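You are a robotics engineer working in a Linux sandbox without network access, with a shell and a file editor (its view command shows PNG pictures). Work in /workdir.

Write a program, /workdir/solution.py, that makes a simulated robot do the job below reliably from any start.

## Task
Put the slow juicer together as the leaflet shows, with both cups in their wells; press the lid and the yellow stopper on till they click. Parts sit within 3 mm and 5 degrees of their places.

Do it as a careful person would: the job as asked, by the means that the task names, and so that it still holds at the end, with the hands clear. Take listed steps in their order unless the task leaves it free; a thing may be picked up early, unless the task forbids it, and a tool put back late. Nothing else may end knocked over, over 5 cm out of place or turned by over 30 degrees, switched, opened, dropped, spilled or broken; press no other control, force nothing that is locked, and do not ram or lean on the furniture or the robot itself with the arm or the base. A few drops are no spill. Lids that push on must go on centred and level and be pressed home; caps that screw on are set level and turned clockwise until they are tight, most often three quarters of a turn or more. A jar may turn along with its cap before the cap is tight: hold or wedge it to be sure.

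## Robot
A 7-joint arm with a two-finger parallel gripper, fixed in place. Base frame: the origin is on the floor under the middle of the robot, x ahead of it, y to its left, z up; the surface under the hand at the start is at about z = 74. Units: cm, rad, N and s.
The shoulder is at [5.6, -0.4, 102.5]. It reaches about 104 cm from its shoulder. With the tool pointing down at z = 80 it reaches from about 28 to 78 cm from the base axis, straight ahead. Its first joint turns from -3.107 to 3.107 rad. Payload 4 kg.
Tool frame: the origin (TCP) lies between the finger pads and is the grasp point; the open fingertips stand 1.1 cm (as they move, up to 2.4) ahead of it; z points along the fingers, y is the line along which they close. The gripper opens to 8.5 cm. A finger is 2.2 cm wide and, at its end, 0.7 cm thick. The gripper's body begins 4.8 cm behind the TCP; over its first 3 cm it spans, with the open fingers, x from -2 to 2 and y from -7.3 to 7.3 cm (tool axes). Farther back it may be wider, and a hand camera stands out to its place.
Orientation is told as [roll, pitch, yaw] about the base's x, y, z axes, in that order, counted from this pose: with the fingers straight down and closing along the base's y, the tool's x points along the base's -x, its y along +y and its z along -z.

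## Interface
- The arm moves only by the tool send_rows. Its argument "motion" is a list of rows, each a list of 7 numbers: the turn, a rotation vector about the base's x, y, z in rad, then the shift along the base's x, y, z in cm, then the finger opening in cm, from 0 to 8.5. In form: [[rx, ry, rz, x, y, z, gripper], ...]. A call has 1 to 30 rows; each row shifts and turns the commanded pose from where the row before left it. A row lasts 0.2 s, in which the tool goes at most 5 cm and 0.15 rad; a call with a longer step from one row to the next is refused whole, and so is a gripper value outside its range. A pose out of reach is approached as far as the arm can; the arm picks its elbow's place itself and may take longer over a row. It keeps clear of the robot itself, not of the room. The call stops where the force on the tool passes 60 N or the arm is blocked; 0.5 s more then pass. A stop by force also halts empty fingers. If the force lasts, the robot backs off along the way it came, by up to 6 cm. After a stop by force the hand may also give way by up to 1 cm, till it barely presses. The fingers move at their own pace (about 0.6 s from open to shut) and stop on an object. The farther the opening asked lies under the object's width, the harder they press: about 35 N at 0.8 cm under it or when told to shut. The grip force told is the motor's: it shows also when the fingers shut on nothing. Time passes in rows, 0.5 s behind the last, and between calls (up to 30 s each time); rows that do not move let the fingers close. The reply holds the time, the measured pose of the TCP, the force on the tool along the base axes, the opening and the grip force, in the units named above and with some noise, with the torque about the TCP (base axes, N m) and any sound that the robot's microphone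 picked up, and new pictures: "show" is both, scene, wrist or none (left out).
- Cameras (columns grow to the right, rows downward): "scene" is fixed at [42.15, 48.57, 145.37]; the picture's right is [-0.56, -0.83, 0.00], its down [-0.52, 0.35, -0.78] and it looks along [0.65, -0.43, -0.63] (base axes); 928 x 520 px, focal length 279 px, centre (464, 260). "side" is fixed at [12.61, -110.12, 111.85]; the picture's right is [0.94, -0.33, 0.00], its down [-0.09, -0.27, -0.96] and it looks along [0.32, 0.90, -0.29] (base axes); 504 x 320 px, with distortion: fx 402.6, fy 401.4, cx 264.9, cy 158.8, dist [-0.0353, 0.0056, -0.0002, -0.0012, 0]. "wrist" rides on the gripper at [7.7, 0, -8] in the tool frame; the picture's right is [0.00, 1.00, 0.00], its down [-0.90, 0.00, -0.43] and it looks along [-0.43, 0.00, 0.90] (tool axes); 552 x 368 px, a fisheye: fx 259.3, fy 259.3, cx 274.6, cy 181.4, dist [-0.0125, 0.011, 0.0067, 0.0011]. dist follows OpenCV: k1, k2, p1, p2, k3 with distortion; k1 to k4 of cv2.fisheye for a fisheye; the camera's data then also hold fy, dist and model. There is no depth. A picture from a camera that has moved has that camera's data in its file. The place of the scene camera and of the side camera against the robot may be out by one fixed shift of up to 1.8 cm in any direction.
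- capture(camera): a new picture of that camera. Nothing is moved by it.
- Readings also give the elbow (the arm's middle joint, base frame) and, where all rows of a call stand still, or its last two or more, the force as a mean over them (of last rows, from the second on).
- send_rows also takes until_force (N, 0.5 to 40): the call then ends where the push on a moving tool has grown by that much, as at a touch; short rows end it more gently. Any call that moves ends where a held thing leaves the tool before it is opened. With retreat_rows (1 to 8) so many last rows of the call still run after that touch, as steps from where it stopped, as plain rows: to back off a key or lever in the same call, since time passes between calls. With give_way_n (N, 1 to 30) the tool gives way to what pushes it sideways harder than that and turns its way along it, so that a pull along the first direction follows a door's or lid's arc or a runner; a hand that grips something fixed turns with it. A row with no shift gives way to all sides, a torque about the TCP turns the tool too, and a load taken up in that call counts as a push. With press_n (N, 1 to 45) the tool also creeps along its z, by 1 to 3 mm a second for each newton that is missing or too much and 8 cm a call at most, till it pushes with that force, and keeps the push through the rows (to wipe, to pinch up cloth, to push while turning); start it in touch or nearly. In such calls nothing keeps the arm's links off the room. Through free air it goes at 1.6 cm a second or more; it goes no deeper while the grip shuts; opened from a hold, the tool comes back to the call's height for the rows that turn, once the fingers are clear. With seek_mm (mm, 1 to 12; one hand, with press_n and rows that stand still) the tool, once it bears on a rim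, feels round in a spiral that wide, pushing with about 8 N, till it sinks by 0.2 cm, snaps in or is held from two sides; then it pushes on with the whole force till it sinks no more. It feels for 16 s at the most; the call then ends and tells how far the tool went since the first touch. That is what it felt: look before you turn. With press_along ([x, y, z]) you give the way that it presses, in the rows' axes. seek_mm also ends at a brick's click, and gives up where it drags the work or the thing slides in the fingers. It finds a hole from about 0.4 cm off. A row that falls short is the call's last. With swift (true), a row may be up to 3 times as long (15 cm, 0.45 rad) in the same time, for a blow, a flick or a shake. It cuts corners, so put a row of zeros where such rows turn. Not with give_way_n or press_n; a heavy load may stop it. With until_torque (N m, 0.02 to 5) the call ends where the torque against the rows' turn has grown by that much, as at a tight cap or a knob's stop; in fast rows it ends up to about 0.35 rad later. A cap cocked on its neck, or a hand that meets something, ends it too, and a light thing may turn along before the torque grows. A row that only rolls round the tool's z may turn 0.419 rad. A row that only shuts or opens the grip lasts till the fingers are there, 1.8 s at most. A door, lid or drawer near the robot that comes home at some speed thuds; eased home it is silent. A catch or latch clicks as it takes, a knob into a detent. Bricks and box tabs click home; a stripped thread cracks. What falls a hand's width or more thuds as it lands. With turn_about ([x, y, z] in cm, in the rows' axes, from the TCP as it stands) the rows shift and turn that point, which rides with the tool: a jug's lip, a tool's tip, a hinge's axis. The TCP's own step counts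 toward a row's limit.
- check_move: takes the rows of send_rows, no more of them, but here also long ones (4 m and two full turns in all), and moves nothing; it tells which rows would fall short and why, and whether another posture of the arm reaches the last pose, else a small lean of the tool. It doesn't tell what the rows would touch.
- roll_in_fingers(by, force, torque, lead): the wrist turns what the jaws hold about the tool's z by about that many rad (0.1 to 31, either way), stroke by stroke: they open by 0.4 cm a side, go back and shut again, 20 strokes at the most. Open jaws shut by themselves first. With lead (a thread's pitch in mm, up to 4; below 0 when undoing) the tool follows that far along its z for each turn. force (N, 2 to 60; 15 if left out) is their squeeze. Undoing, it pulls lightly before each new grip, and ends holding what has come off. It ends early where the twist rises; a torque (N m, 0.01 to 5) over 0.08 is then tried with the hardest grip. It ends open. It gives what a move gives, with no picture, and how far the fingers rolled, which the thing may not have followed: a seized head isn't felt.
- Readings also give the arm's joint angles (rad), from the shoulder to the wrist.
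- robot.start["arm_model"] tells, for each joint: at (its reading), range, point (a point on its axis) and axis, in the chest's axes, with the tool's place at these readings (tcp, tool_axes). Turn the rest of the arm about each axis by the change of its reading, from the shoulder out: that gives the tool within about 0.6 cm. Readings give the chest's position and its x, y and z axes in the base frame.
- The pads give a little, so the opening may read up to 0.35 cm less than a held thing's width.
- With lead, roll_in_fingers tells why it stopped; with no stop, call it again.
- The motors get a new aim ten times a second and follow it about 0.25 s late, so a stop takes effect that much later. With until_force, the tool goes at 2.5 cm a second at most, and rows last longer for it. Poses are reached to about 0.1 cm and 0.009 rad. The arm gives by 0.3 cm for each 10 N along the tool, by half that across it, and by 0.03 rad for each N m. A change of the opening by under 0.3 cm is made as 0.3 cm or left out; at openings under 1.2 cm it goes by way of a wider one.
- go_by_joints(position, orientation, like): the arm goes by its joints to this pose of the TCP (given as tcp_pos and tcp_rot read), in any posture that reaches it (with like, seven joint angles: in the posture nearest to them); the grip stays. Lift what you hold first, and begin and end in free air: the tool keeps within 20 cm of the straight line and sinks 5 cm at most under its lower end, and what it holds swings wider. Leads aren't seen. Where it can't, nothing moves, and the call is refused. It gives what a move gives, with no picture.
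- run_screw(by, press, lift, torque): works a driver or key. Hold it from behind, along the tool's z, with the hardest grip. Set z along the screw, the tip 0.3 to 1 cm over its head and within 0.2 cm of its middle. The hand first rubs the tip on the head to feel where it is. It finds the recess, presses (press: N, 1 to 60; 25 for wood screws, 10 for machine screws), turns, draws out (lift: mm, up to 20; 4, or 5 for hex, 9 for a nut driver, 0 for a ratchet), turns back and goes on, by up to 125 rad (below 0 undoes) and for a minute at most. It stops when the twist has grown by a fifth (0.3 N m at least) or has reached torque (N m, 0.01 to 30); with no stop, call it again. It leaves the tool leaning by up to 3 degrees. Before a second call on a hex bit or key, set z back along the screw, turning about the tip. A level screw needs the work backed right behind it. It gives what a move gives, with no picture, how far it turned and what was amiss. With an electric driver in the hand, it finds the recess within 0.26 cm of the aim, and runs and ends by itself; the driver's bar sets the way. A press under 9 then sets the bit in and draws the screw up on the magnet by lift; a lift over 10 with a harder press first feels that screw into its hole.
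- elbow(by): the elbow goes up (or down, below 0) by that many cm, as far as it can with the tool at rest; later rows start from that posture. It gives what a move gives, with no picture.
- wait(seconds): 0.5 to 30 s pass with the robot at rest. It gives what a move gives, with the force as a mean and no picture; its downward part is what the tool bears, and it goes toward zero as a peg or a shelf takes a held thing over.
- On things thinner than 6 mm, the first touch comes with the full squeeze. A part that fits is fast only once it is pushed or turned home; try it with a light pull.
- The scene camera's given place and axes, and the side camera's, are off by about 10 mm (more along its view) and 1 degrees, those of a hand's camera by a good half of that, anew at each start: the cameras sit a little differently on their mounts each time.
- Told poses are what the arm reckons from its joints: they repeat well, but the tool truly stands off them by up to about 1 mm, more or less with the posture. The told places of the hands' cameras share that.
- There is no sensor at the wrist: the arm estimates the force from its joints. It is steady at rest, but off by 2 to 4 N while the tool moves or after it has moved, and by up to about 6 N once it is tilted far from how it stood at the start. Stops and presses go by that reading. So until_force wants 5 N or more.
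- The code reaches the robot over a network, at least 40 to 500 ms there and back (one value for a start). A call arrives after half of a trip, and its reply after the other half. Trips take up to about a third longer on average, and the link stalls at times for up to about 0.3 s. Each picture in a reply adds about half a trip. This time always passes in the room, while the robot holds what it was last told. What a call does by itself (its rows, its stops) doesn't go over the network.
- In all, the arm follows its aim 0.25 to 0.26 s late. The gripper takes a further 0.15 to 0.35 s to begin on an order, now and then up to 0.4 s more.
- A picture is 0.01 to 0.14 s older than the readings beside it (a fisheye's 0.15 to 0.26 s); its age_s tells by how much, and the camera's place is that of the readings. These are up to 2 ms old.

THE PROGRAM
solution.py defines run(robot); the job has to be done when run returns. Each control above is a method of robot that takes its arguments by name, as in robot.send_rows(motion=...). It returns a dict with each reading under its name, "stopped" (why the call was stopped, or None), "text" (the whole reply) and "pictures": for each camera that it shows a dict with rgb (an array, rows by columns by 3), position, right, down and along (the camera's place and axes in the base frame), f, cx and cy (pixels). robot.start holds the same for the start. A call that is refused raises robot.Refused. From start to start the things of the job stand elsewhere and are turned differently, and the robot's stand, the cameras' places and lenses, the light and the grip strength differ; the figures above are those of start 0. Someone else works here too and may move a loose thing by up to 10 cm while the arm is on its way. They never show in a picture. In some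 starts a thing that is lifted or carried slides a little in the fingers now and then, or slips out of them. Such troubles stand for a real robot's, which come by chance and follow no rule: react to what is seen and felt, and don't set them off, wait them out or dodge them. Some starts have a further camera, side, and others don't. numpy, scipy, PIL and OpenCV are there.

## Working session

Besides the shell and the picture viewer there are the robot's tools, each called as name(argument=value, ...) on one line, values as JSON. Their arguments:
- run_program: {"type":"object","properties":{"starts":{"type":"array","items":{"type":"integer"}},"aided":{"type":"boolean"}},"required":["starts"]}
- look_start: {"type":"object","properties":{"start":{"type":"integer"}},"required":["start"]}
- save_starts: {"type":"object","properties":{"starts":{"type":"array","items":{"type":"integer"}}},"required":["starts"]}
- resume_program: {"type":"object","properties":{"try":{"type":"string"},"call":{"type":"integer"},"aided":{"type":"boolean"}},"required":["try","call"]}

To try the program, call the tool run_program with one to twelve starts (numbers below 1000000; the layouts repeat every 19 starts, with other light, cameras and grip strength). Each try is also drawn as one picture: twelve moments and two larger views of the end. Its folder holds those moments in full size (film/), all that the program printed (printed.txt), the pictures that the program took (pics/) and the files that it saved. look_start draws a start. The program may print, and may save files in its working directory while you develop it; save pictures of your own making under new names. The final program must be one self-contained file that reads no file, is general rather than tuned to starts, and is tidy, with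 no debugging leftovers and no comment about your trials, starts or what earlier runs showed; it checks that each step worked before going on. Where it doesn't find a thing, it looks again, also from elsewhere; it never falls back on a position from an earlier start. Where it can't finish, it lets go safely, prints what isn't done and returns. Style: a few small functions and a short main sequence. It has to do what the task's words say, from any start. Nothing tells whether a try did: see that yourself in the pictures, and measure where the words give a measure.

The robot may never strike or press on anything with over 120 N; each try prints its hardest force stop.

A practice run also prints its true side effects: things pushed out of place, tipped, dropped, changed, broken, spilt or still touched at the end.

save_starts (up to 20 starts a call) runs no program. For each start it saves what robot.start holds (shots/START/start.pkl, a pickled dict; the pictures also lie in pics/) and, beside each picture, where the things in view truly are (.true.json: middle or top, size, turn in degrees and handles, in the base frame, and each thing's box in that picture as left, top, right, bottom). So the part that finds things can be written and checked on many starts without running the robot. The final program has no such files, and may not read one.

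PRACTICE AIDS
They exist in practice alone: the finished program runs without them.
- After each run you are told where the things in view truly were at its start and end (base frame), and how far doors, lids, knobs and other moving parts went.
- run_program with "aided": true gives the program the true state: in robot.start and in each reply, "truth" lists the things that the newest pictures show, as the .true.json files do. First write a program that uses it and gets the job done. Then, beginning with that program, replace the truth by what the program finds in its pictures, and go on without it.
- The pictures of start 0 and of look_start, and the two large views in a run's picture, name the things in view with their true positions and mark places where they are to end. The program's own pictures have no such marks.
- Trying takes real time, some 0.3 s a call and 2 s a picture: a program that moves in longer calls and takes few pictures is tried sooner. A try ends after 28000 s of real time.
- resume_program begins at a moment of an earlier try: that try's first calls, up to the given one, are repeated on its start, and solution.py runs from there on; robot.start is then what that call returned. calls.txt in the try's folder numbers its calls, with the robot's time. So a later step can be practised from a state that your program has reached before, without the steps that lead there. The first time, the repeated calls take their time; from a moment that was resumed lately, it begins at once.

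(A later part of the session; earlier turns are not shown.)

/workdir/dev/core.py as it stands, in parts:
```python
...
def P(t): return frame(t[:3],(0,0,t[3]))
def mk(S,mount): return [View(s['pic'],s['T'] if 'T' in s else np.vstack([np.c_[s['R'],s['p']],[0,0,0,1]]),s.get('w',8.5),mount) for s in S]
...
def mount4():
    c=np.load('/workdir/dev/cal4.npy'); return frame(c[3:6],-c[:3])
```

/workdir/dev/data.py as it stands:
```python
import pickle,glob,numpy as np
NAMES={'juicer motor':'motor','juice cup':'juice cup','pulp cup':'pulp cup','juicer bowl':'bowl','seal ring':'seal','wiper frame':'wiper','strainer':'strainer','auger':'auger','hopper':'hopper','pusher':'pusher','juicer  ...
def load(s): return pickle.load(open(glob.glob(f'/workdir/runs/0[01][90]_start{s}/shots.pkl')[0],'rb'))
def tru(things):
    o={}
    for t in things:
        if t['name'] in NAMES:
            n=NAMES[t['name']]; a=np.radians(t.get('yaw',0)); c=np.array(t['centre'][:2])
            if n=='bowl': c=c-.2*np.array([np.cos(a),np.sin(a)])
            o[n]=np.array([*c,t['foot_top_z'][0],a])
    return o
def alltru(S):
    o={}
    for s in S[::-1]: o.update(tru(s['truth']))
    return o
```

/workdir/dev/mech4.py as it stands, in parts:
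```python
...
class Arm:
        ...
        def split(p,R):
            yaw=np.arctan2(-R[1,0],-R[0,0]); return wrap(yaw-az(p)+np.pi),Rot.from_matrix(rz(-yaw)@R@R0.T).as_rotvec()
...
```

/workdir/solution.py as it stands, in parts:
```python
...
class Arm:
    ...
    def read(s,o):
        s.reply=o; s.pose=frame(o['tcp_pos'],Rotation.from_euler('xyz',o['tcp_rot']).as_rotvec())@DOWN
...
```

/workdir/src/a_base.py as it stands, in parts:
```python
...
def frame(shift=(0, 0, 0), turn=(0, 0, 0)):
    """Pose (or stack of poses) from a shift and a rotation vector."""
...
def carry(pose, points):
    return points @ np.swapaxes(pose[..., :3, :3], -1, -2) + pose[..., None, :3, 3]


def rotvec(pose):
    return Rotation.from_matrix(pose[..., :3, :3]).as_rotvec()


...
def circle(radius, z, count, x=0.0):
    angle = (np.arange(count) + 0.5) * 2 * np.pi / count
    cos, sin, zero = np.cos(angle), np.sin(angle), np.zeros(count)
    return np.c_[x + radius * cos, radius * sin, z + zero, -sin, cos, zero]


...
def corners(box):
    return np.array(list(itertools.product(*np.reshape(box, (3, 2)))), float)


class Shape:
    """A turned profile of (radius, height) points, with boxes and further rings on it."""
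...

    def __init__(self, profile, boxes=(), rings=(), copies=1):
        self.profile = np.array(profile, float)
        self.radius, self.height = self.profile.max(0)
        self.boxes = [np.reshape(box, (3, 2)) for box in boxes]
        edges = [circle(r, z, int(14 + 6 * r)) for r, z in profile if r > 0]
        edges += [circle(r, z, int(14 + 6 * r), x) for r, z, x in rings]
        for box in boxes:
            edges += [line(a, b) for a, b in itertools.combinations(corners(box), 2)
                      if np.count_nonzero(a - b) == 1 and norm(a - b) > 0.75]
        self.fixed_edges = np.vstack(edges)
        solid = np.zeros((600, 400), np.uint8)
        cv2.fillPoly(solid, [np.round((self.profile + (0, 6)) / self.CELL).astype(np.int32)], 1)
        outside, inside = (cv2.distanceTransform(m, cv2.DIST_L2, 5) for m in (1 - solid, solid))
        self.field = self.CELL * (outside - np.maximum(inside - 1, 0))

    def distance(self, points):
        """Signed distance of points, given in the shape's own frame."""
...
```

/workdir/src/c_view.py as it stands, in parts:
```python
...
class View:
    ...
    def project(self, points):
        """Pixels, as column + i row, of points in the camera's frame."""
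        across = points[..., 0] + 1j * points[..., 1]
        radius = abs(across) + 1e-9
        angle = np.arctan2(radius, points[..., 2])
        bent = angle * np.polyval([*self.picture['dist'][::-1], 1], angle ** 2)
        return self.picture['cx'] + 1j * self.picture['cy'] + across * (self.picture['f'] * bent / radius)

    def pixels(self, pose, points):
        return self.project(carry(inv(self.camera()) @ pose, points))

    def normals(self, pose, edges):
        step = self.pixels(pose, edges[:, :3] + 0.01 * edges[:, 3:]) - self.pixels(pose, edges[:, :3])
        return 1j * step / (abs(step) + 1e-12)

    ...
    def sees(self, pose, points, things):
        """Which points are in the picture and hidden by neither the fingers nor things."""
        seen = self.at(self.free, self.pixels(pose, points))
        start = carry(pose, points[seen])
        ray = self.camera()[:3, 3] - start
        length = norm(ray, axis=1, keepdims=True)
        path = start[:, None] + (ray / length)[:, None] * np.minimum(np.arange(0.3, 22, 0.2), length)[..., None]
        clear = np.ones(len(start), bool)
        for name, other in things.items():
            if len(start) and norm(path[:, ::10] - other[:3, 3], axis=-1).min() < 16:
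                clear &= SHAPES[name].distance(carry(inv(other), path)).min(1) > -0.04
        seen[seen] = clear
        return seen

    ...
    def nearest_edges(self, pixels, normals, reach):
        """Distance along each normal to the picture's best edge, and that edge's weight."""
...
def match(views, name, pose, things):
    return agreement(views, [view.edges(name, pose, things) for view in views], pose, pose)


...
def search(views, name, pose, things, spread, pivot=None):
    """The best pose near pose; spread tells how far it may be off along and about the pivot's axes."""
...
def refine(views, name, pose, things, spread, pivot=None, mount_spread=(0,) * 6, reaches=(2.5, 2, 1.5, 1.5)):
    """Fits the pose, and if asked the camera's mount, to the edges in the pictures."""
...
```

View /tmp/a.png

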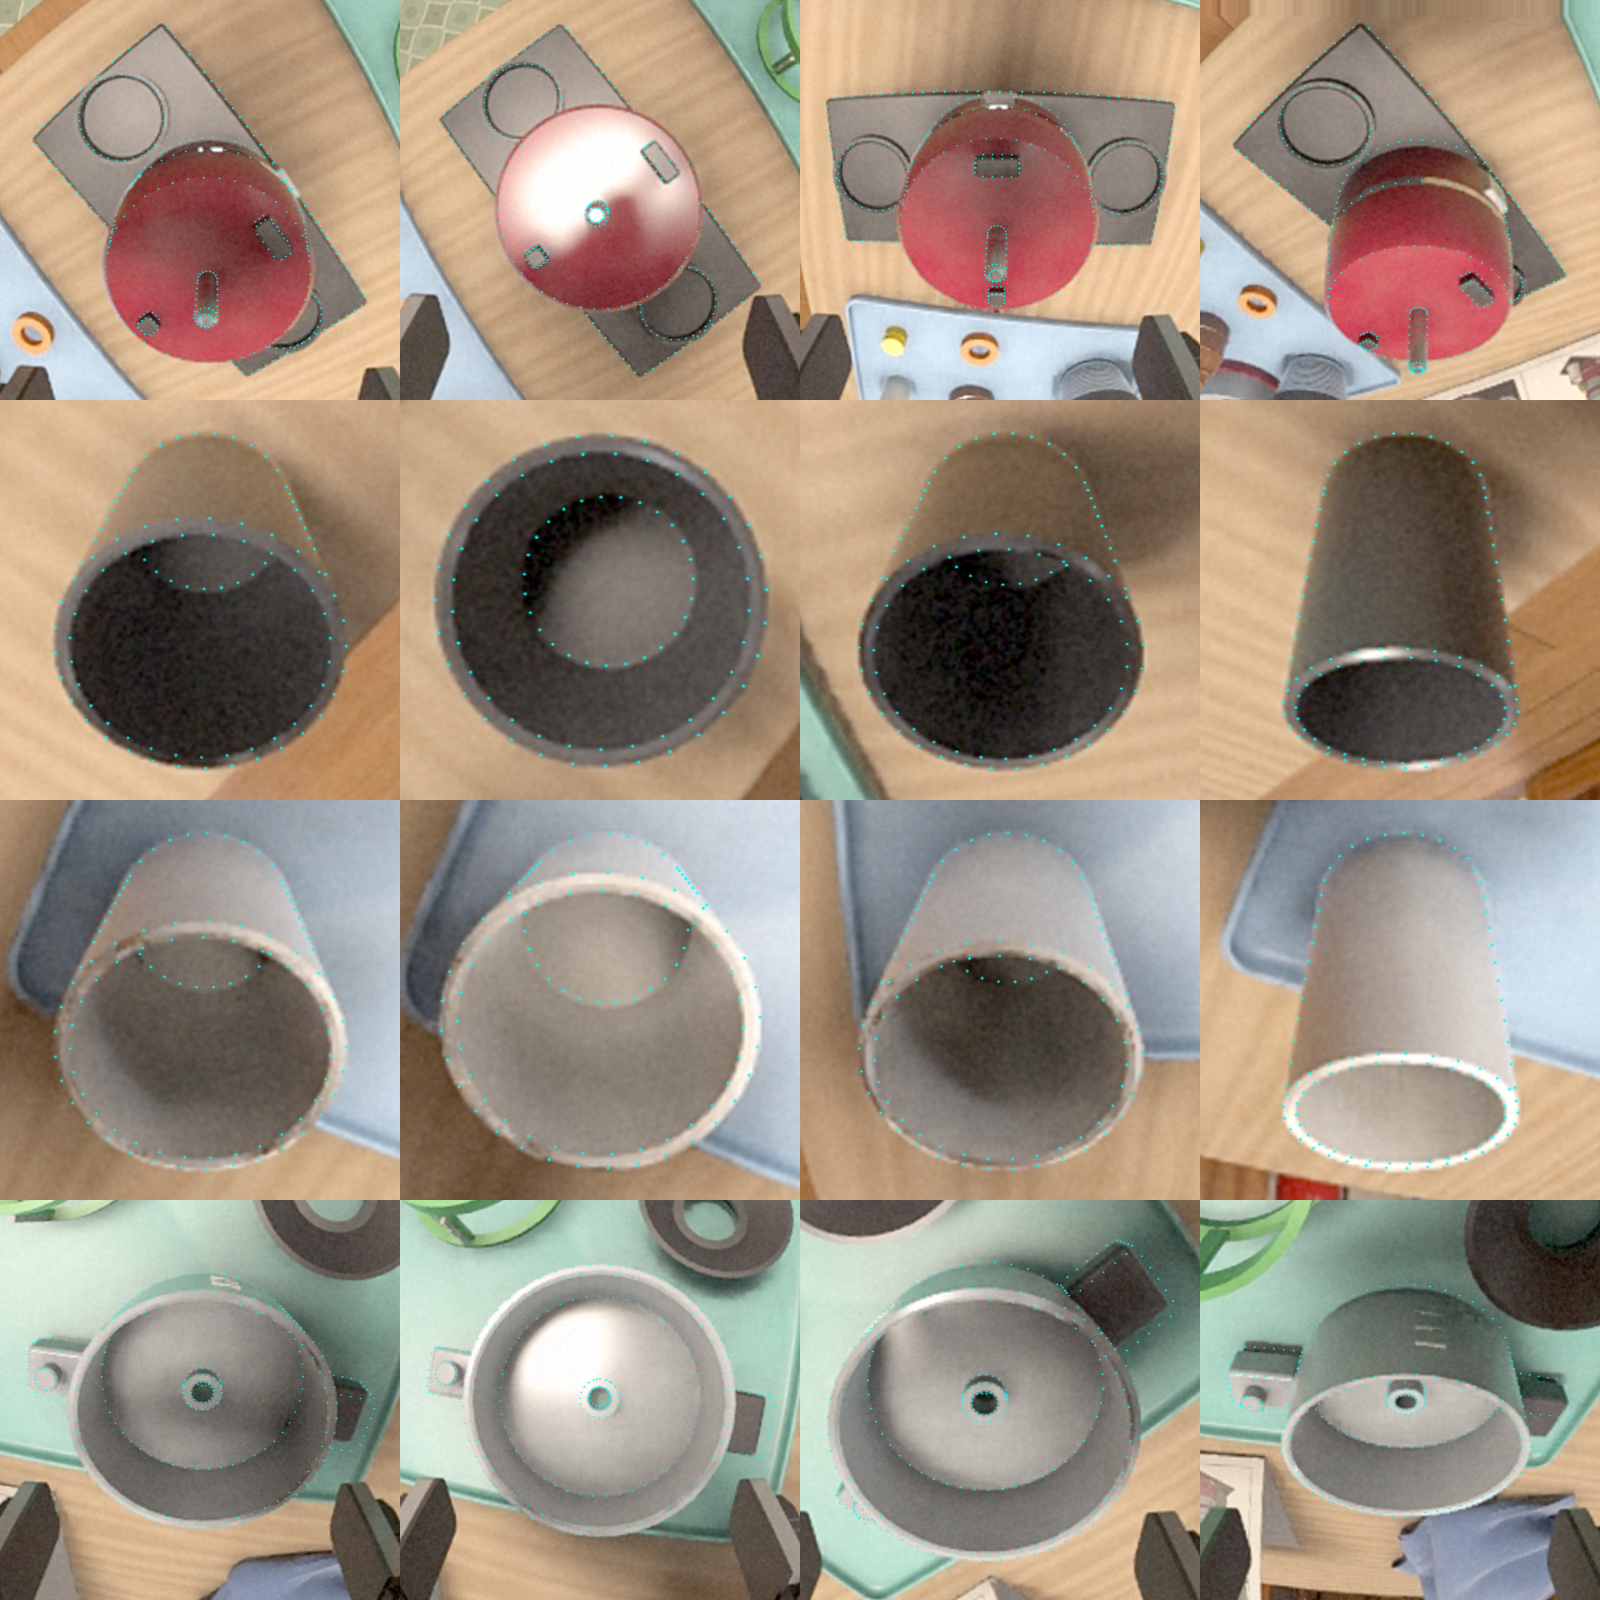

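View /tmp/b.png

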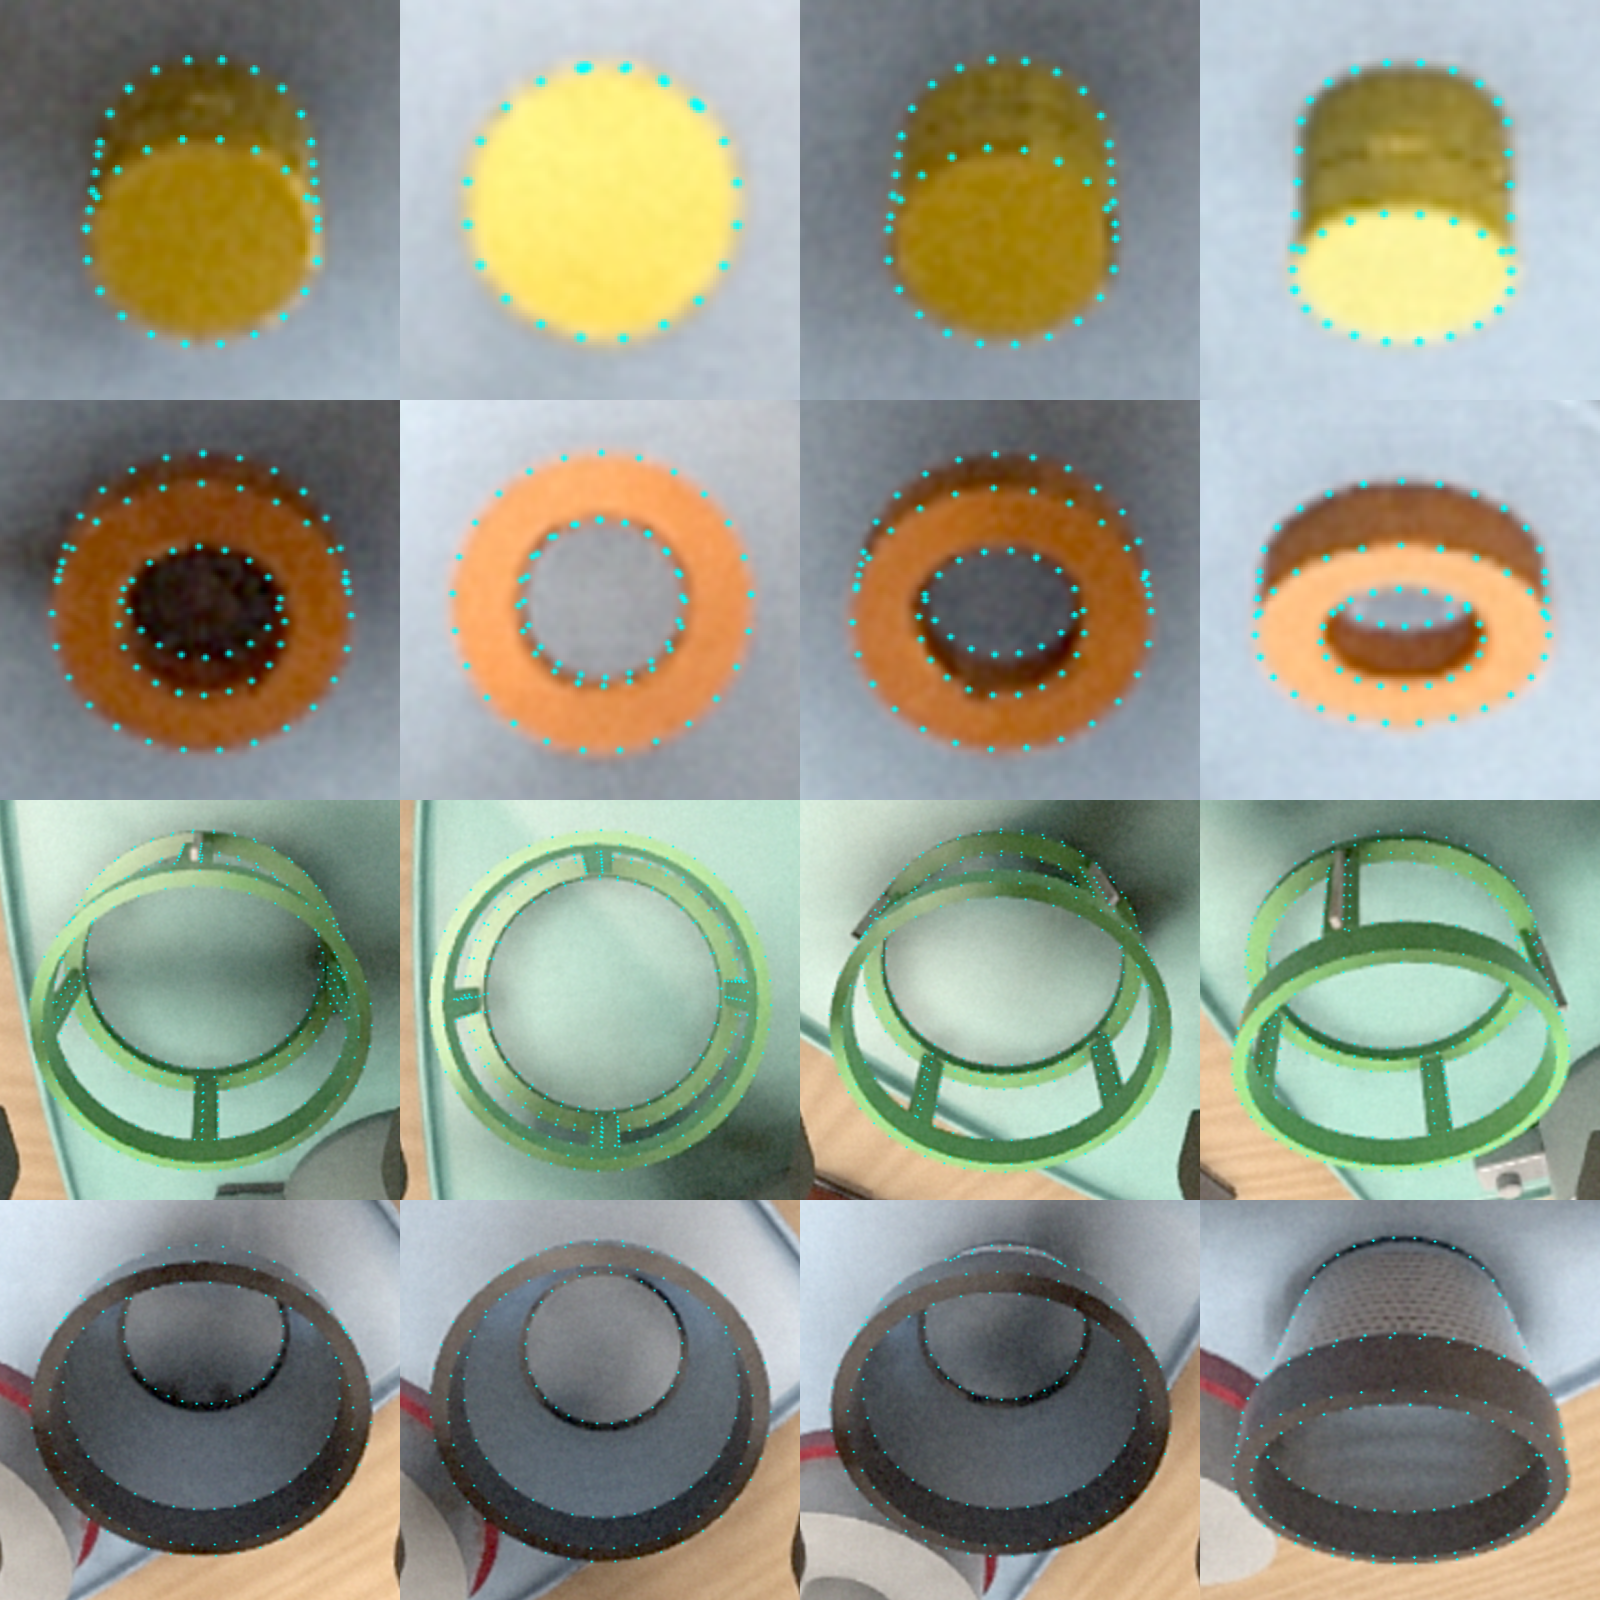

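View /tmp/c.png

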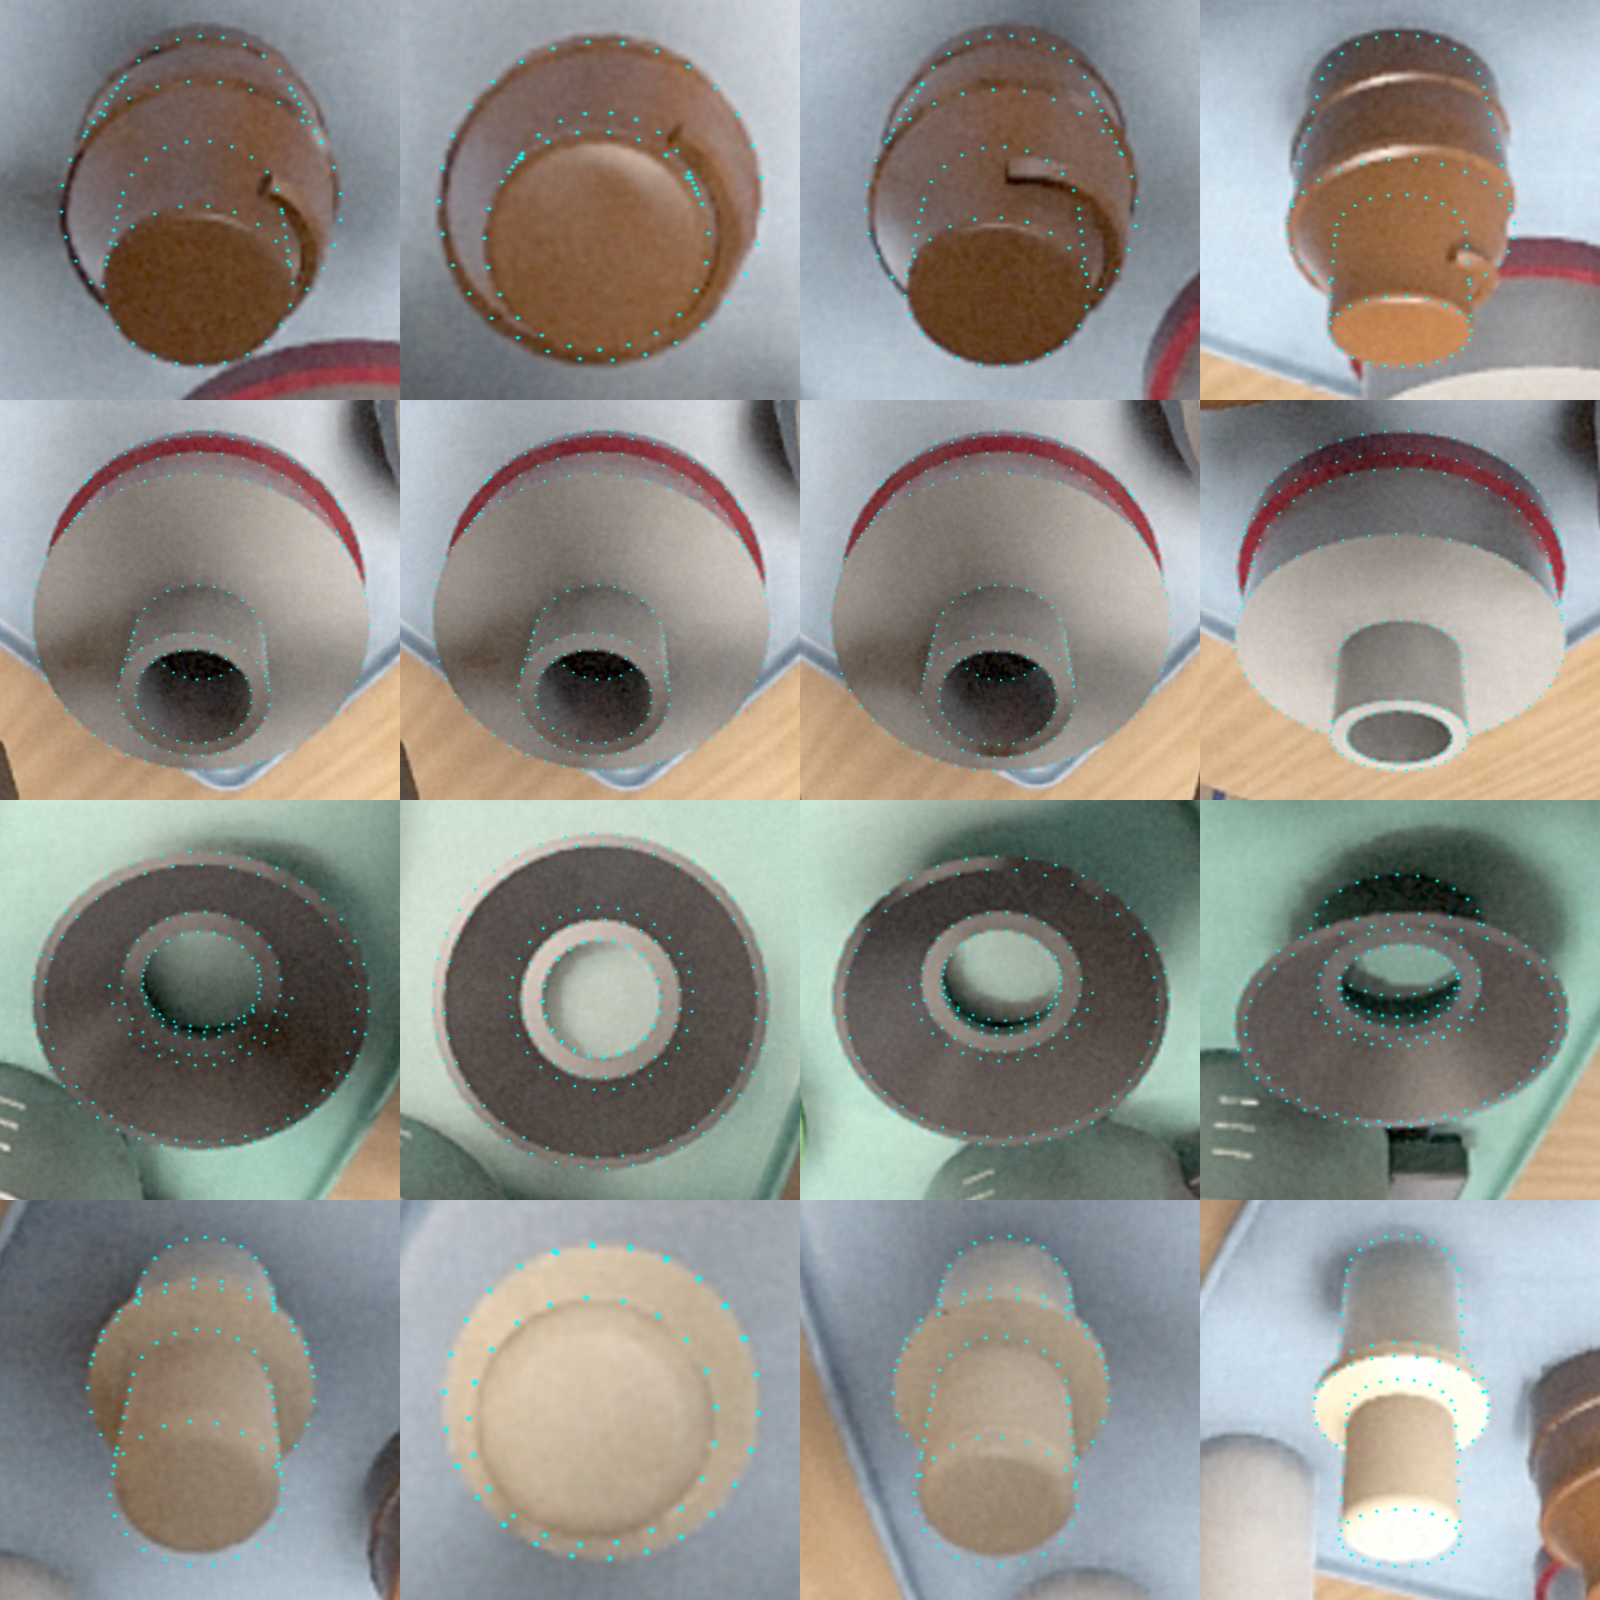

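```bash
cd /workdir; python3 - <<'E'
s=open('src/a_base.py').read()
s=s.replace("""        edges = [circle(r, z, int(14 + 6 * r)) for r, z in profile if r > 0]
""","""        course = np.diff((self.profile @ (1, 1j))[np.arange(-1, len(profile) + 1) % len(profile)])
        sharp = abs(np.angle(course[1:] / course[:-1])) > 1
        edges = [circle(r, z, int(14 + 6 * r)) for r, z in self.profile[sharp] if r > 0]
""")
s=s.replace(", copies=1","")
open('src/a_base.py','w').write(s)
s=open('src/c_view.py').read()
s=s.replace("""        path = start[:, None] + (ray / length)[:, None] * np.minimum(np.arange(0.3, 22, 0.2), length)[..., None]
""","""        steps = np.arange(0.3, 22, 0.2)
        path = start[:, None] + (ray / length)[:, None] * np.minimum(steps, length)[..., None]
""")
s=s.replace("SHAPES[name].distance(carry(inv(other), path)).min(1) > -0.04","(SHAPES[name].distance(carry(inv(other), path)) > np.where(steps < 2, -0.04, 0)).all(1)")
open('src/c_view.py','w').write(s)
E
cat > src/b_shapes.py <<'E'
CUP = Shape([(0, 0), (2.55, 0), (2.88, 8), (2.57, 8), (2.3, 0.3), (0, 0.3)])
SHAPES = {
    'motor': Shape([(0, 0.5), (6.0, 0.5), (6.0, 5.3), (5.3, 10), (0.5, 10), (0.5, 13.7), (0.3, 13.9), (0, 13.9)],
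                   [(-13.2, 13.2, -6.2, 6.2, 0.5, 0.5), (-0.46, 0.46, 3.54, 4.46, 10, 10.65), (-1.07, 1.07, -4.46, -3.54, 10, 10.65)],
                   [(2.95, 1.2, 9.7), (2.95, 1.2, -9.7), (0.35, 13.9, 0)]),
    'pulp cup': CUP,
    'juice cup': CUP,
    'bowl': Shape([(0.58, 0), (5.9, 0), (5.9, 6), (5.5, 6), (5.5, 1.3), (1.0, 1.3), (1.0, 2.2), (0.58, 2.2)],
                  [(5.8, 9.4, -1.25, 1.25, 1.9, 2.6), (-9.0, -5.8, -1.58, 1.58, 2.7, 3.4)], [(0.6, 3.4, 7.98)]),
    'stopper': Shape([(0, 0), (1.13, 0), (1.13, 2), (0, 2)]),
    'seal': Shape([(1.05, 0), (1.89, 0), (1.89, 1.05), (1.05, 1.05)]),
    'wiper': Shape([(4.65, 4.6), (5.05, 4.6), (5.05, 5.8), (4.65, 5.8)],
                   [(4.65, 5.05, -.45, .45, .7, 4.6), (-5.05, -4.65, -.45, .45, .7, 4.6), (-.45, .45, 4.65, 5.05, .7, 4.6), (-.45, .45, -5.05, -4.65, .7, 4.6)],
                   [(4.6, 0.7, 0), (5.4, 0.7, 0)]),
    'strainer': Shape([(3.0, 0), (3.3, 0), (4.3, 5.2), (4.55, 5.2), (4.55, 6.9), (4.05, 6.9), (4.05, 5.2)], rings=[(4.05, 5.2, 0)]),
    'auger': Shape([(0, 0), (2.5, 0), (2.55, 3.8), (1.55, 6.0), (1.55, 7.35), (0, 7.35)]),
    'lid': Shape([(6.0, 0), (6.4, 0), (6.4, 1.4), (5.8, 1.4), (5.8, 4.7), (2.2, 4.7), (2.2, 7.8), (1.68, 7.8), (1.68, 4.3), (5.5, 4.3)]),
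    'hopper': Shape([(2.3, 0), (2.6, 0), (2.6, 1.7), (4.39, 3.6), (4.08, 3.6), (2.25, 1.8), (1.68, 1.8), (1.68, 1.4), (2.3, 1.4)], rings=[(2.25, 1.8, 0), (4.08, 3.6, 0)]),
    'pusher': Shape([(0, 0), (1.58, 0), (1.58, 4.5), (2.1, 4.5), (2.1, 5.0), (1.3, 5.0), (1.27, 8.05), (0, 8.2)]),
}


E
cat > dev/ringfit.py <<'E'
exec(open('/workdir/dev/core.py').read())
def ringfit(n,items,things):
    E=SHAPES[n].fixed_edges; isring=abs((E[:,:2]*E[:,3:5]).sum(1))<1e-6
    keys=sorted({(round(float(np.hypot(e[0],e[1])),3),round(float(e[2]),3)) for e in E[isring&(E[:,5]==0)]})
    for r0,z0 in keys:
        if (abs(np.hypot(E[:,0],E[:,1])-r0)<1e-3).sum()<10: continue
        c=circle(r0,z0,80); vis=[v.sees(T,c[:,:3],{**things,n:T}) for v,T in items]; x=np.array([r0,z0])
        if sum(map(sum,vis))<15: continue
        for reach in (3,2,2,1.5,1.5):
            J=[];o=[];w=[]
            for (v,T),k in zip(items,vis):
                if not k.any(): continue
                c=circle(*x,80)[k]; u=v.pixels(T,c[:,:3]); nn=v.normals(T,c); a,b=v.nearest_edges(u,nn,reach); o+=[a]; w+=[b]
                J+=[np.transpose([((v.pixels(T,circle(*(x+d),80)[k,:3])-u)/nn).real/.01 for d in .01*np.eye(2)])]
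            J=np.vstack(J);o=np.hstack(o);w=np.hstack(w); st=np.zeros(2)
            for _ in range(5):
                W=J.T*w/(1+((o-J@st)/.5)**2); st=np.linalg.solve(W@J+np.eye(2)*10,W@o-10*(x-(r0,z0)))
            x=x+st
        print('   ',(r0,z0),'->',np.round(x,2),'n',len(o),'w %.2f res %.2f'%(w.mean(),np.median(abs(o))))
if __name__=='__main__':
    S=pickle.load(open('/workdir/runs/004_start4/shots.pkl','rb')); m=mount4(); V=mk(S,m)
    things={n:P(t) for n,t in alltru(load(23)).items()}
    for n in SHAPES:
        vs=[v for v,s in zip(V,S) if s['tag']==n.split()[0] or n=='motor' and 'well' in s['tag']]
        T0=things[n]; sp=np.array([.2,.2,0,0,0,.03*(n in('motor','bowl','wiper'))])
        T=refine(vs,n,search(vs,n,T0,things,sp),things,sp); things[n]=T
        print(n,np.round(T[:3,3]-T0[:3,3],2),[round(float(match([v],n,T,things)),2) for v in vs])
        ringfit(n,[(v,T) for v in vs],things)
E
python3 dev/ringfit.py
```

```text
motor [-0.03 -0.01  0.  ] [0.81, 0.84, 0.81, 0.82, 0.8, 0.83, 0.86, 0.82, 0.85, 0.79, 0.82, 0.8, 0.83]
    (0.35, 13.9) -> [ 0.3  13.92] n 849 w 0.74 res 0.36
    (0.5, 10.0) -> [ 0.48 10.02] n 540 w 0.75 res 0.19
    (5.3, 10.0) -> [5.3  9.99] n 946 w 0.69 res 0.26
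    (6.0, 0.5) -> [5.96 1.14] n 282 w 0.75 res 0.23
pulp cup [0. 0. 0.] [0.72, 0.77, 0.73, 0.67, 0.8]
    (2.3, 0.3) -> [2.36 0.45] n 154 w 0.69 res 0.17
    (2.55, 0.0) -> [2.56 0.12] n 129 w 0.72 res 0.24
    (2.57, 8.0) -> [2.57 8.02] n 400 w 0.81 res 0.15
    (2.88, 8.0) -> [2.89 7.99] n 400 w 0.78 res 0.19
juice cup [0.03 0.02 0.  ] [0.62, 0.66, 0.64, 0.62, 0.74]
    (2.3, 0.3) -> [2.41 0.33] n 108 w 0.55 res 0.20
    (2.55, 0.0) -> [2.66 0.22] n 147 w 0.55 res 0.27
    (2.57, 8.0) -> [2.57 8.01] n 400 w 0.69 res 0.33
    (2.88, 8.0) -> [2.9  8.05] n 400 w 0.67 res 0.38
bowl [0.01 0.03 0.  ] [0.62, 0.61, 0.6, 0.61, 0.62]
    (0.58, 0.0) -> [ 0.7  -0.32] n 97 w 0.64 res 0.88
    (0.58, 2.2) -> [0.58 2.2 ] n 400 w 0.97 res 0.17
    (1.0, 1.3) -> [0.99 1.32] n 182 w 0.65 res 0.22
    (1.0, 2.2) -> [1.   2.19] n 400 w 0.55 res 0.25
    (5.5, 1.3) -> [5.5  1.28] n 272 w 0.58 res 0.22
    (5.5, 6.0) -> [5.49 5.85] n 400 w 0.74 res 0.17
    (5.9, 0.0) -> [5.84 0.24] n 89 w 0.56 res 0.33
    (5.9, 6.0) -> [5.9  6.01] n 400 w 0.73 res 0.22
stopper [ 0.01 -0.01  0.  ] [0.63, 0.74, 0.74, 0.69, 0.72]
    (1.13, 0.0) -> [1.12 0.04] n 177 w 0.88 res 0.14
    (1.13, 2.0) -> [1.12 1.9 ] n 400 w 0.83 res 0.31
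seal [ 0.01 -0.03  0.  ] [0.73, 0.83, 0.8, 0.78, 0.76]
    (1.05, 0.0) -> [1.04 0.14] n 220 w 0.86 res 0.19
    (1.05, 1.05) -> [1.03 0.97] n 400 w 0.85 res 0.29
    (1.89, 0.0) -> [ 1.87 -0.01] n 155 w 0.90 res 0.17
    (1.89, 1.05) -> [1.89 1.04] n 400 w 0.87 res 0.16
wiper [0.01 0.02 0.  ] [0.67, 0.69, 0.67, 0.69, 0.75]
    (4.6, 0.7) -> [4.65 0.65] n 343 w 0.80 res 0.24
    (4.65, 0.7) -> [4.65 0.65] n 341 w 0.80 res 0.24
    (4.65, 4.6) -> [4.65 4.62] n 295 w 0.78 res 0.17
    (4.65, 5.8) -> [4.64 5.79] n 400 w 0.81 res 0.14
    (5.05, 0.7) -> [5.28 0.8 ] n 330 w 0.37 res 1.05
    (5.05, 4.6) -> [5.06 4.67] n 109 w 0.69 res 0.26
    (5.05, 5.8) -> [5.04 5.8 ] n 400 w 0.75 res 0.19
    (5.4, 0.7) -> [5.37 0.68] n 341 w 0.69 res 0.22
strainer [-0.02  0.03  0.  ] [0.74, 0.8, 0.78, 0.74, 0.72]
    (3.0, 0.0) -> [2.94 0.02] n 226 w 0.92 res 0.21
    (3.3, 0.0) -> [ 3.27 -0.17] n 58 w 0.81 res 0.35
    (4.05, 5.2) -> [4.04 5.21] n 252 w 0.77 res 0.16
    (4.05, 6.9) -> [4.04 6.88] n 400 w 0.57 res 0.28
    (4.3, 5.2) -> [4.26 5.09] n 17 w 0.83 res 0.12
    (4.55, 5.2) -> [4.54 5.2 ] n 135 w 0.76 res 0.28
    (4.55, 6.9) -> [4.54 6.88] n 400 w 0.86 res 0.15
auger [-0.03  0.05  0.  ] [0.59, 0.51, 0.61, 0.57, 0.66]
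    (1.55, 7.35) -> [1.56 7.33] n 400 w 0.70 res 0.38
    (2.5, 0.0) -> [2.63 0.15] n 139 w 0.78 res 0.26
lid [0.01 0.02 0.  ] [0.75, 0.76, 0.8, 0.74, 0.78]
    (1.68, 4.3) -> [1.66 4.33] n 100 w 0.61 res 0.39
    (1.68, 7.8) -> [1.67 7.81] n 400 w 0.86 res 0.14
    (2.2, 4.7) -> [2.23 4.75] n 192 w 0.62 res 0.20
    (2.2, 7.8) -> [2.2  7.79] n 400 w 0.68 res 0.22
    (5.8, 1.4) -> [5.81 1.35] n 130 w 0.88 res 0.15
    (5.8, 4.7) -> [5.8  4.68] n 386 w 0.70 res 0.30
    (6.4, 0.0) -> [ 6.34 -0.02] n 126 w 0.81 res 0.26
    (6.4, 1.4) -> [6.39 1.26] n 184 w 0.83 res 0.33
hopper [0.01 0.02 0.  ] [0.66, 0.85, 0.63, 0.79, 0.66]
    (1.68, 1.4) -> [1.67 1.74] n 281 w 0.77 res 0.38
    (1.68, 1.8) -> [1.68 1.75] n 400 w 0.76 res 0.27
    (2.25, 1.8) -> [2.26 1.79] n 400 w 0.71 res 0.24
    (2.3, 0.0) -> [2.2  0.19] n 87 w 0.74 res 0.27
    (2.6, 0.0) -> [2.69 0.05] n 34 w 0.68 res 0.22
    (4.08, 3.6) -> [4.08 3.6 ] n 400 w 0.59 res 0.32
    (4.39, 3.6) -> [4.39 3.59] n 400 w 0.84 res 0.21
pusher [0.03 0.   0.  ] [0.53, 0.57, 0.47, 0.52, 0.62]
    (1.27, 8.05) -> [1.29 7.92] n 400 w 0.54 res 0.46
    (1.3, 5.0) -> [1.31 5.24] n 165 w 0.54 res 0.24
    (1.58, 0.0) -> [1.6 0.3] n 149 w 0.63 res 0.31
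    (2.1, 4.5) -> [2.11 4.39] n 173 w 0.59 res 0.28
    (2.1, 5.0) -> [2.1  4.79] n 318 w 0.64 res 0.28
```

```bash
cd /workdir; cat > src/b_shapes.py <<'E'
CUP = Shape([(0, 0), (2.57, 0.1), (2.89, 8), (2.57, 8), (2.36, 0.4), (0, 0.4)])
POSTS = [(4.65, 5.05, -0.45, 0.45, 0.7, 4.6), (-5.05, -4.65, -0.45, 0.45, 0.7, 4.6),
         (-0.45, 0.45, 4.65, 5.05, 0.7, 4.6), (-0.45, 0.45, -5.05, -4.65, 0.7, 4.6)]
SHAPES = {
    'motor': Shape([(0, 0.5), (5.85, 0.5), (6.0, 1.2), (6.0, 5.3), (5.3, 10), (0.5, 10), (0.5, 13.7), (0.3, 13.9), (0, 13.9)],
                   [(-13.2, 13.2, -6.2, 6.2, 0.49, 0.5), (-0.46, 0.46, 3.54, 4.46, 10, 10.65),
                    (-1.07, 1.07, -4.46, -3.54, 10, 10.65)],
                   [(2.95, 1.2, 9.7), (2.95, 1.2, -9.7)]),
    'pulp cup': CUP,
    'juice cup': CUP,
    'bowl': Shape([(0, 0), (5.86, 0.1), (5.9, 6), (5.5, 5.9), (5.5, 1.3), (1, 1.3), (1, 2.2), (0.58, 2.2), (0, 0.1)],
                  [(5.8, 9.4, -1.25, 1.25, 1.9, 2.6), (-9, -5.8, -1.58, 1.58, 2.7, 3.4)], [(0.6, 3.4, 7.98)]),
    'stopper': Shape([(0, 0), (1.12, 0), (1.12, 1.93), (0, 2)]),
    'seal': Shape([(1.04, 0.1), (1.88, 0), (1.89, 1.05), (1.04, 1)]),
    'wiper': Shape([(4.65, 4.6), (5.05, 4.6), (5.05, 5.8), (4.65, 5.8)], POSTS, [(4.65, 0.65, 0), (5.38, 0.68, 0)]),
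    'strainer': Shape([(2.95, 0), (3.3, 0), (4.3, 5.2), (4.55, 5.2), (4.55, 6.9), (4.05, 6.9), (4.05, 5.2)],
                      rings=[(4.05, 5.2, 0)]),
    'auger': Shape([(0, 0), (2.6, 0.1), (2.55, 3.8), (1.55, 6), (1.55, 7.35), (0, 7.35)]),
    'lid': Shape([(6, 0), (6.36, 0), (6.4, 1.3), (5.8, 1.35), (5.8, 4.7), (2.2, 4.7), (2.2, 7.8), (1.68, 7.8),
                  (1.68, 4.3), (5.5, 4.3)]),
    'hopper': Shape([(2.25, 0), (2.67, 0), (2.67, 1.75), (4.39, 3.6), (4.08, 3.6), (2.25, 1.8), (1.68, 1.77), (2.25, 1.4)],
                    rings=[(2.25, 1.8, 0), (4.08, 3.6, 0)]),
    'pusher': Shape([(0, 0), (1.58, 0.2), (1.58, 4.4), (2.1, 4.4), (2.1, 4.8), (1.3, 5.2), (1.29, 7.95), (0, 8.2)]),
}


E
cat > /tmp/t.py <<'E'
exec(open('/workdir/dev/core.py').read())
import time
out={}
for s in range(19,38):
    t0=time.time()
    S=load(s); m=np.eye(4); V=mk(S,m); tr=alltru(S[7:]); T0=P(tr['motor']); vs=V[7:] if s==21 else V[5:]
    # each view alone, then mount
    sp=np.array([1,1,.7,0,0,.03])
    own=[search([v],'motor',T0,{},sp) for v in vs]; own=[refine([v],'motor',T,{},[1,1,1,.02,.02,.03]) for v,T in zip(vs,own)]
    from scipy.optimize import least_squares
    pts=corners((-8,8,-5,5,0,10))
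    f=lambda x:np.concatenate([abs(v.project(carry(inv(v.told@frame(x[:3],x[3:6]))@T0@frame(x[6:9],(0,0,x[9])),pts))-v.pixels(T,pts)) for v,T in zip(vs,own)]+[x/[.5,.5,.5,.01,.01,.01,2,2,.3,.1]])
    def f(x):
        d=np.concatenate([v.project(carry(inv(v.told@frame(x[:3],x[3:6]))@T0@frame(x[6:9],(0,0,x[9])),pts))-v.pixels(T,pts) for v,T in zip(vs,own)])
        return np.r_[d.real,d.imag,x/[.5,.5,.5,.01,.01,.01,2,2,.3,.1]]
    r=least_squares(f,np.zeros(10),loss='soft_l1'); x=r.x; m[:]=frame(x[:3],x[3:6]); T=T0@frame(x[6:9],(0,0,x[9]))
    T=refine(vs,'motor',T,{},[1,1,.3,0,0,.03],mount_spread=[.5,.5,.5,.01,.01,.01])
    T=refine(vs,'motor',T,{},[1,1,.3,0,0,.03],mount_spread=[.5,.5,.5,.01,.01,.01])
    print(s,'rms %.2f'%r.fun.std(),'mount',np.round(m[:3,3],2),np.round(rotvec(m),3),'err',np.round(T[:3,3]-T0[:3,3],2),np.round(np.degrees(rotvec(inv(T0)@T)[2]),1),[round(float(match([v],'motor',T,{})),2) for v in vs],'grain %.1e'%vs[0].grain,round(time.time()-t0,1))
    out[s]=m.copy()
pickle.dump(out,open('/workdir/dev/mounts.pkl','wb'))
E
python3 /tmp/t.py
```

```text
19 rms 0.55 mount [ 0.14 -0.22  1.18] [ 0.002  0.001 -0.006] err [-0.09  0.06 -0.06] 0.9 [0.83, 0.8, 0.89, 0.74, 0.85] grain 7.0e-05 0.9
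20 rms 0.36 mount [ 0.07 -0.27 -0.09] [-0.005  0.004  0.005] err [ 0.06 -0.03 -0.08] 0.0 [0.72, 0.75, 0.84, 0.76, 0.8] grain 7.4e-05 0.7
21 rms 0.36 mount [1.13 0.46 0.06] [-0.002  0.001 -0.016] err [-0.01 -0.06 -0.04] 0.7 [0.82, 0.83, 0.86] grain 3.9e-05 0.5
22 rms 0.58 mount [ 0.45 -0.56  0.3 ] [ 0.01  -0.003 -0.01 ] err [-0.05 -0.07  0.06] 0.5 [0.81, 0.82, 0.86, 0.81, 0.82] grain 8.6e-05 0.7
23 rms 0.36 mount [-0.21 -0.16  0.13] [0.001 0.005 0.014] err [-0.08  0.05 -0.06] -0.4 [0.82, 0.79, 0.88, 0.81, 0.85] grain 7.7e-05 0.7
24 rms 0.35 mount [-0.19 -0.35  0.46] [-0.005 -0.002  0.013] err [ 0.11  0.12 -0.  ] -0.4 [0.84, 0.79, 0.88, 0.78, 0.84] grain 7.9e-05 0.7
25 rms 0.47 mount [-0.28 -0.02  1.08] [-0.004 -0.001 -0.011] err [ 0.05 -0.07  0.1 ] 0.7 [0.83, 0.8, 0.88, 0.82, 0.83] grain 7.0e-05 0.7
26 rms 0.39 mount [ 0.33 -0.26  0.22] [0.002 0.006 0.007] err [-0.   -0.05  0.13] 0.1 [0.74, 0.71, 0.84, 0.71, 0.79] grain 9.2e-05 0.7
27 rms 0.32 mount [ 0.95 -0.17 -0.4 ] [-0.004 -0.002  0.008] err [0.04 0.01 0.07] 0.3 [0.81, 0.79, 0.87, 0.81, 0.84] grain 7.6e-05 0.7
28 rms 0.36 mount [ 0.58  0.   -0.66] [-0.006  0.004  0.002] err [-0.15 -0.08 -0.02] 0.3 [0.8, 0.8, 0.85, 0.76, 0.82] grain 8.3e-05 0.8
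29 rms 0.37 mount [-0.01  0.61 -1.11] [ 0.    -0.002  0.008] err [-0.    0.02  0.05] -0.1 [0.81, 0.79, 0.85, 0.78, 0.84] grain 1.2e-04 0.7
30 rms 0.32 mount [ 0.11 -0.19 -0.33] [ 0.003 -0.008 -0.004] err [-0.04  0.05  0.1 ] -0.7 [0.81, 0.79, 0.85, 0.76, 0.83] grain 9.4e-05 0.7
31 rms 0.38 mount [-0.33  0.47  1.26] [-0.003  0.001 -0.   ] err [-0.01  0.06 -0.07] -0.6 [0.77, 0.78, 0.85, 0.76, 0.82] grain 6.6e-05 0.7
32 rms 0.38 mount [-0.14  0.14  0.45] [-0.002 -0.001  0.005] err [-0.09  0.1   0.15] -0.5 [0.81, 0.8, 0.88, 0.81, 0.84] grain 7.7e-05 0.8
33 rms 0.30 mount [-0.12  0.54  0.4 ] [0.011 0.012 0.009] err [ 0.01  0.01 -0.07] 0.5 [0.77, 0.76, 0.86, 0.77, 0.79] grain 5.6e-05 0.8
34 rms 0.32 mount [-0.16  0.09  0.5 ] [-0.003  0.002 -0.002] err [-0.04  0.03 -0.08] 0.5 [0.79, 0.78, 0.87, 0.82, 0.81] grain 8.6e-05 0.9
35 rms 0.29 mount [-0.44 -0.24 -0.53] [-0.002  0.006  0.001] err [-0.07  0.01  0.1 ] 0.0 [0.82, 0.82, 0.88, 0.79, 0.85] grain 8.8e-05 1.1
36 rms 0.32 mount [0.11 0.28 1.35] [ 0.004 -0.     0.003] err [-0.04 -0.02 -0.03] -0.3 [0.81, 0.8, 0.87, 0.8, 0.82] grain 7.0e-05 1.1
37 rms 0.31 mount [-0.31 -0.23  0.83] [0.    0.007 0.009] err [-0.   -0.11  0.02] 0.1 [0.83, 0.81, 0.88, 0.8, 0.86] grain 8.0e-05 0.9
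```

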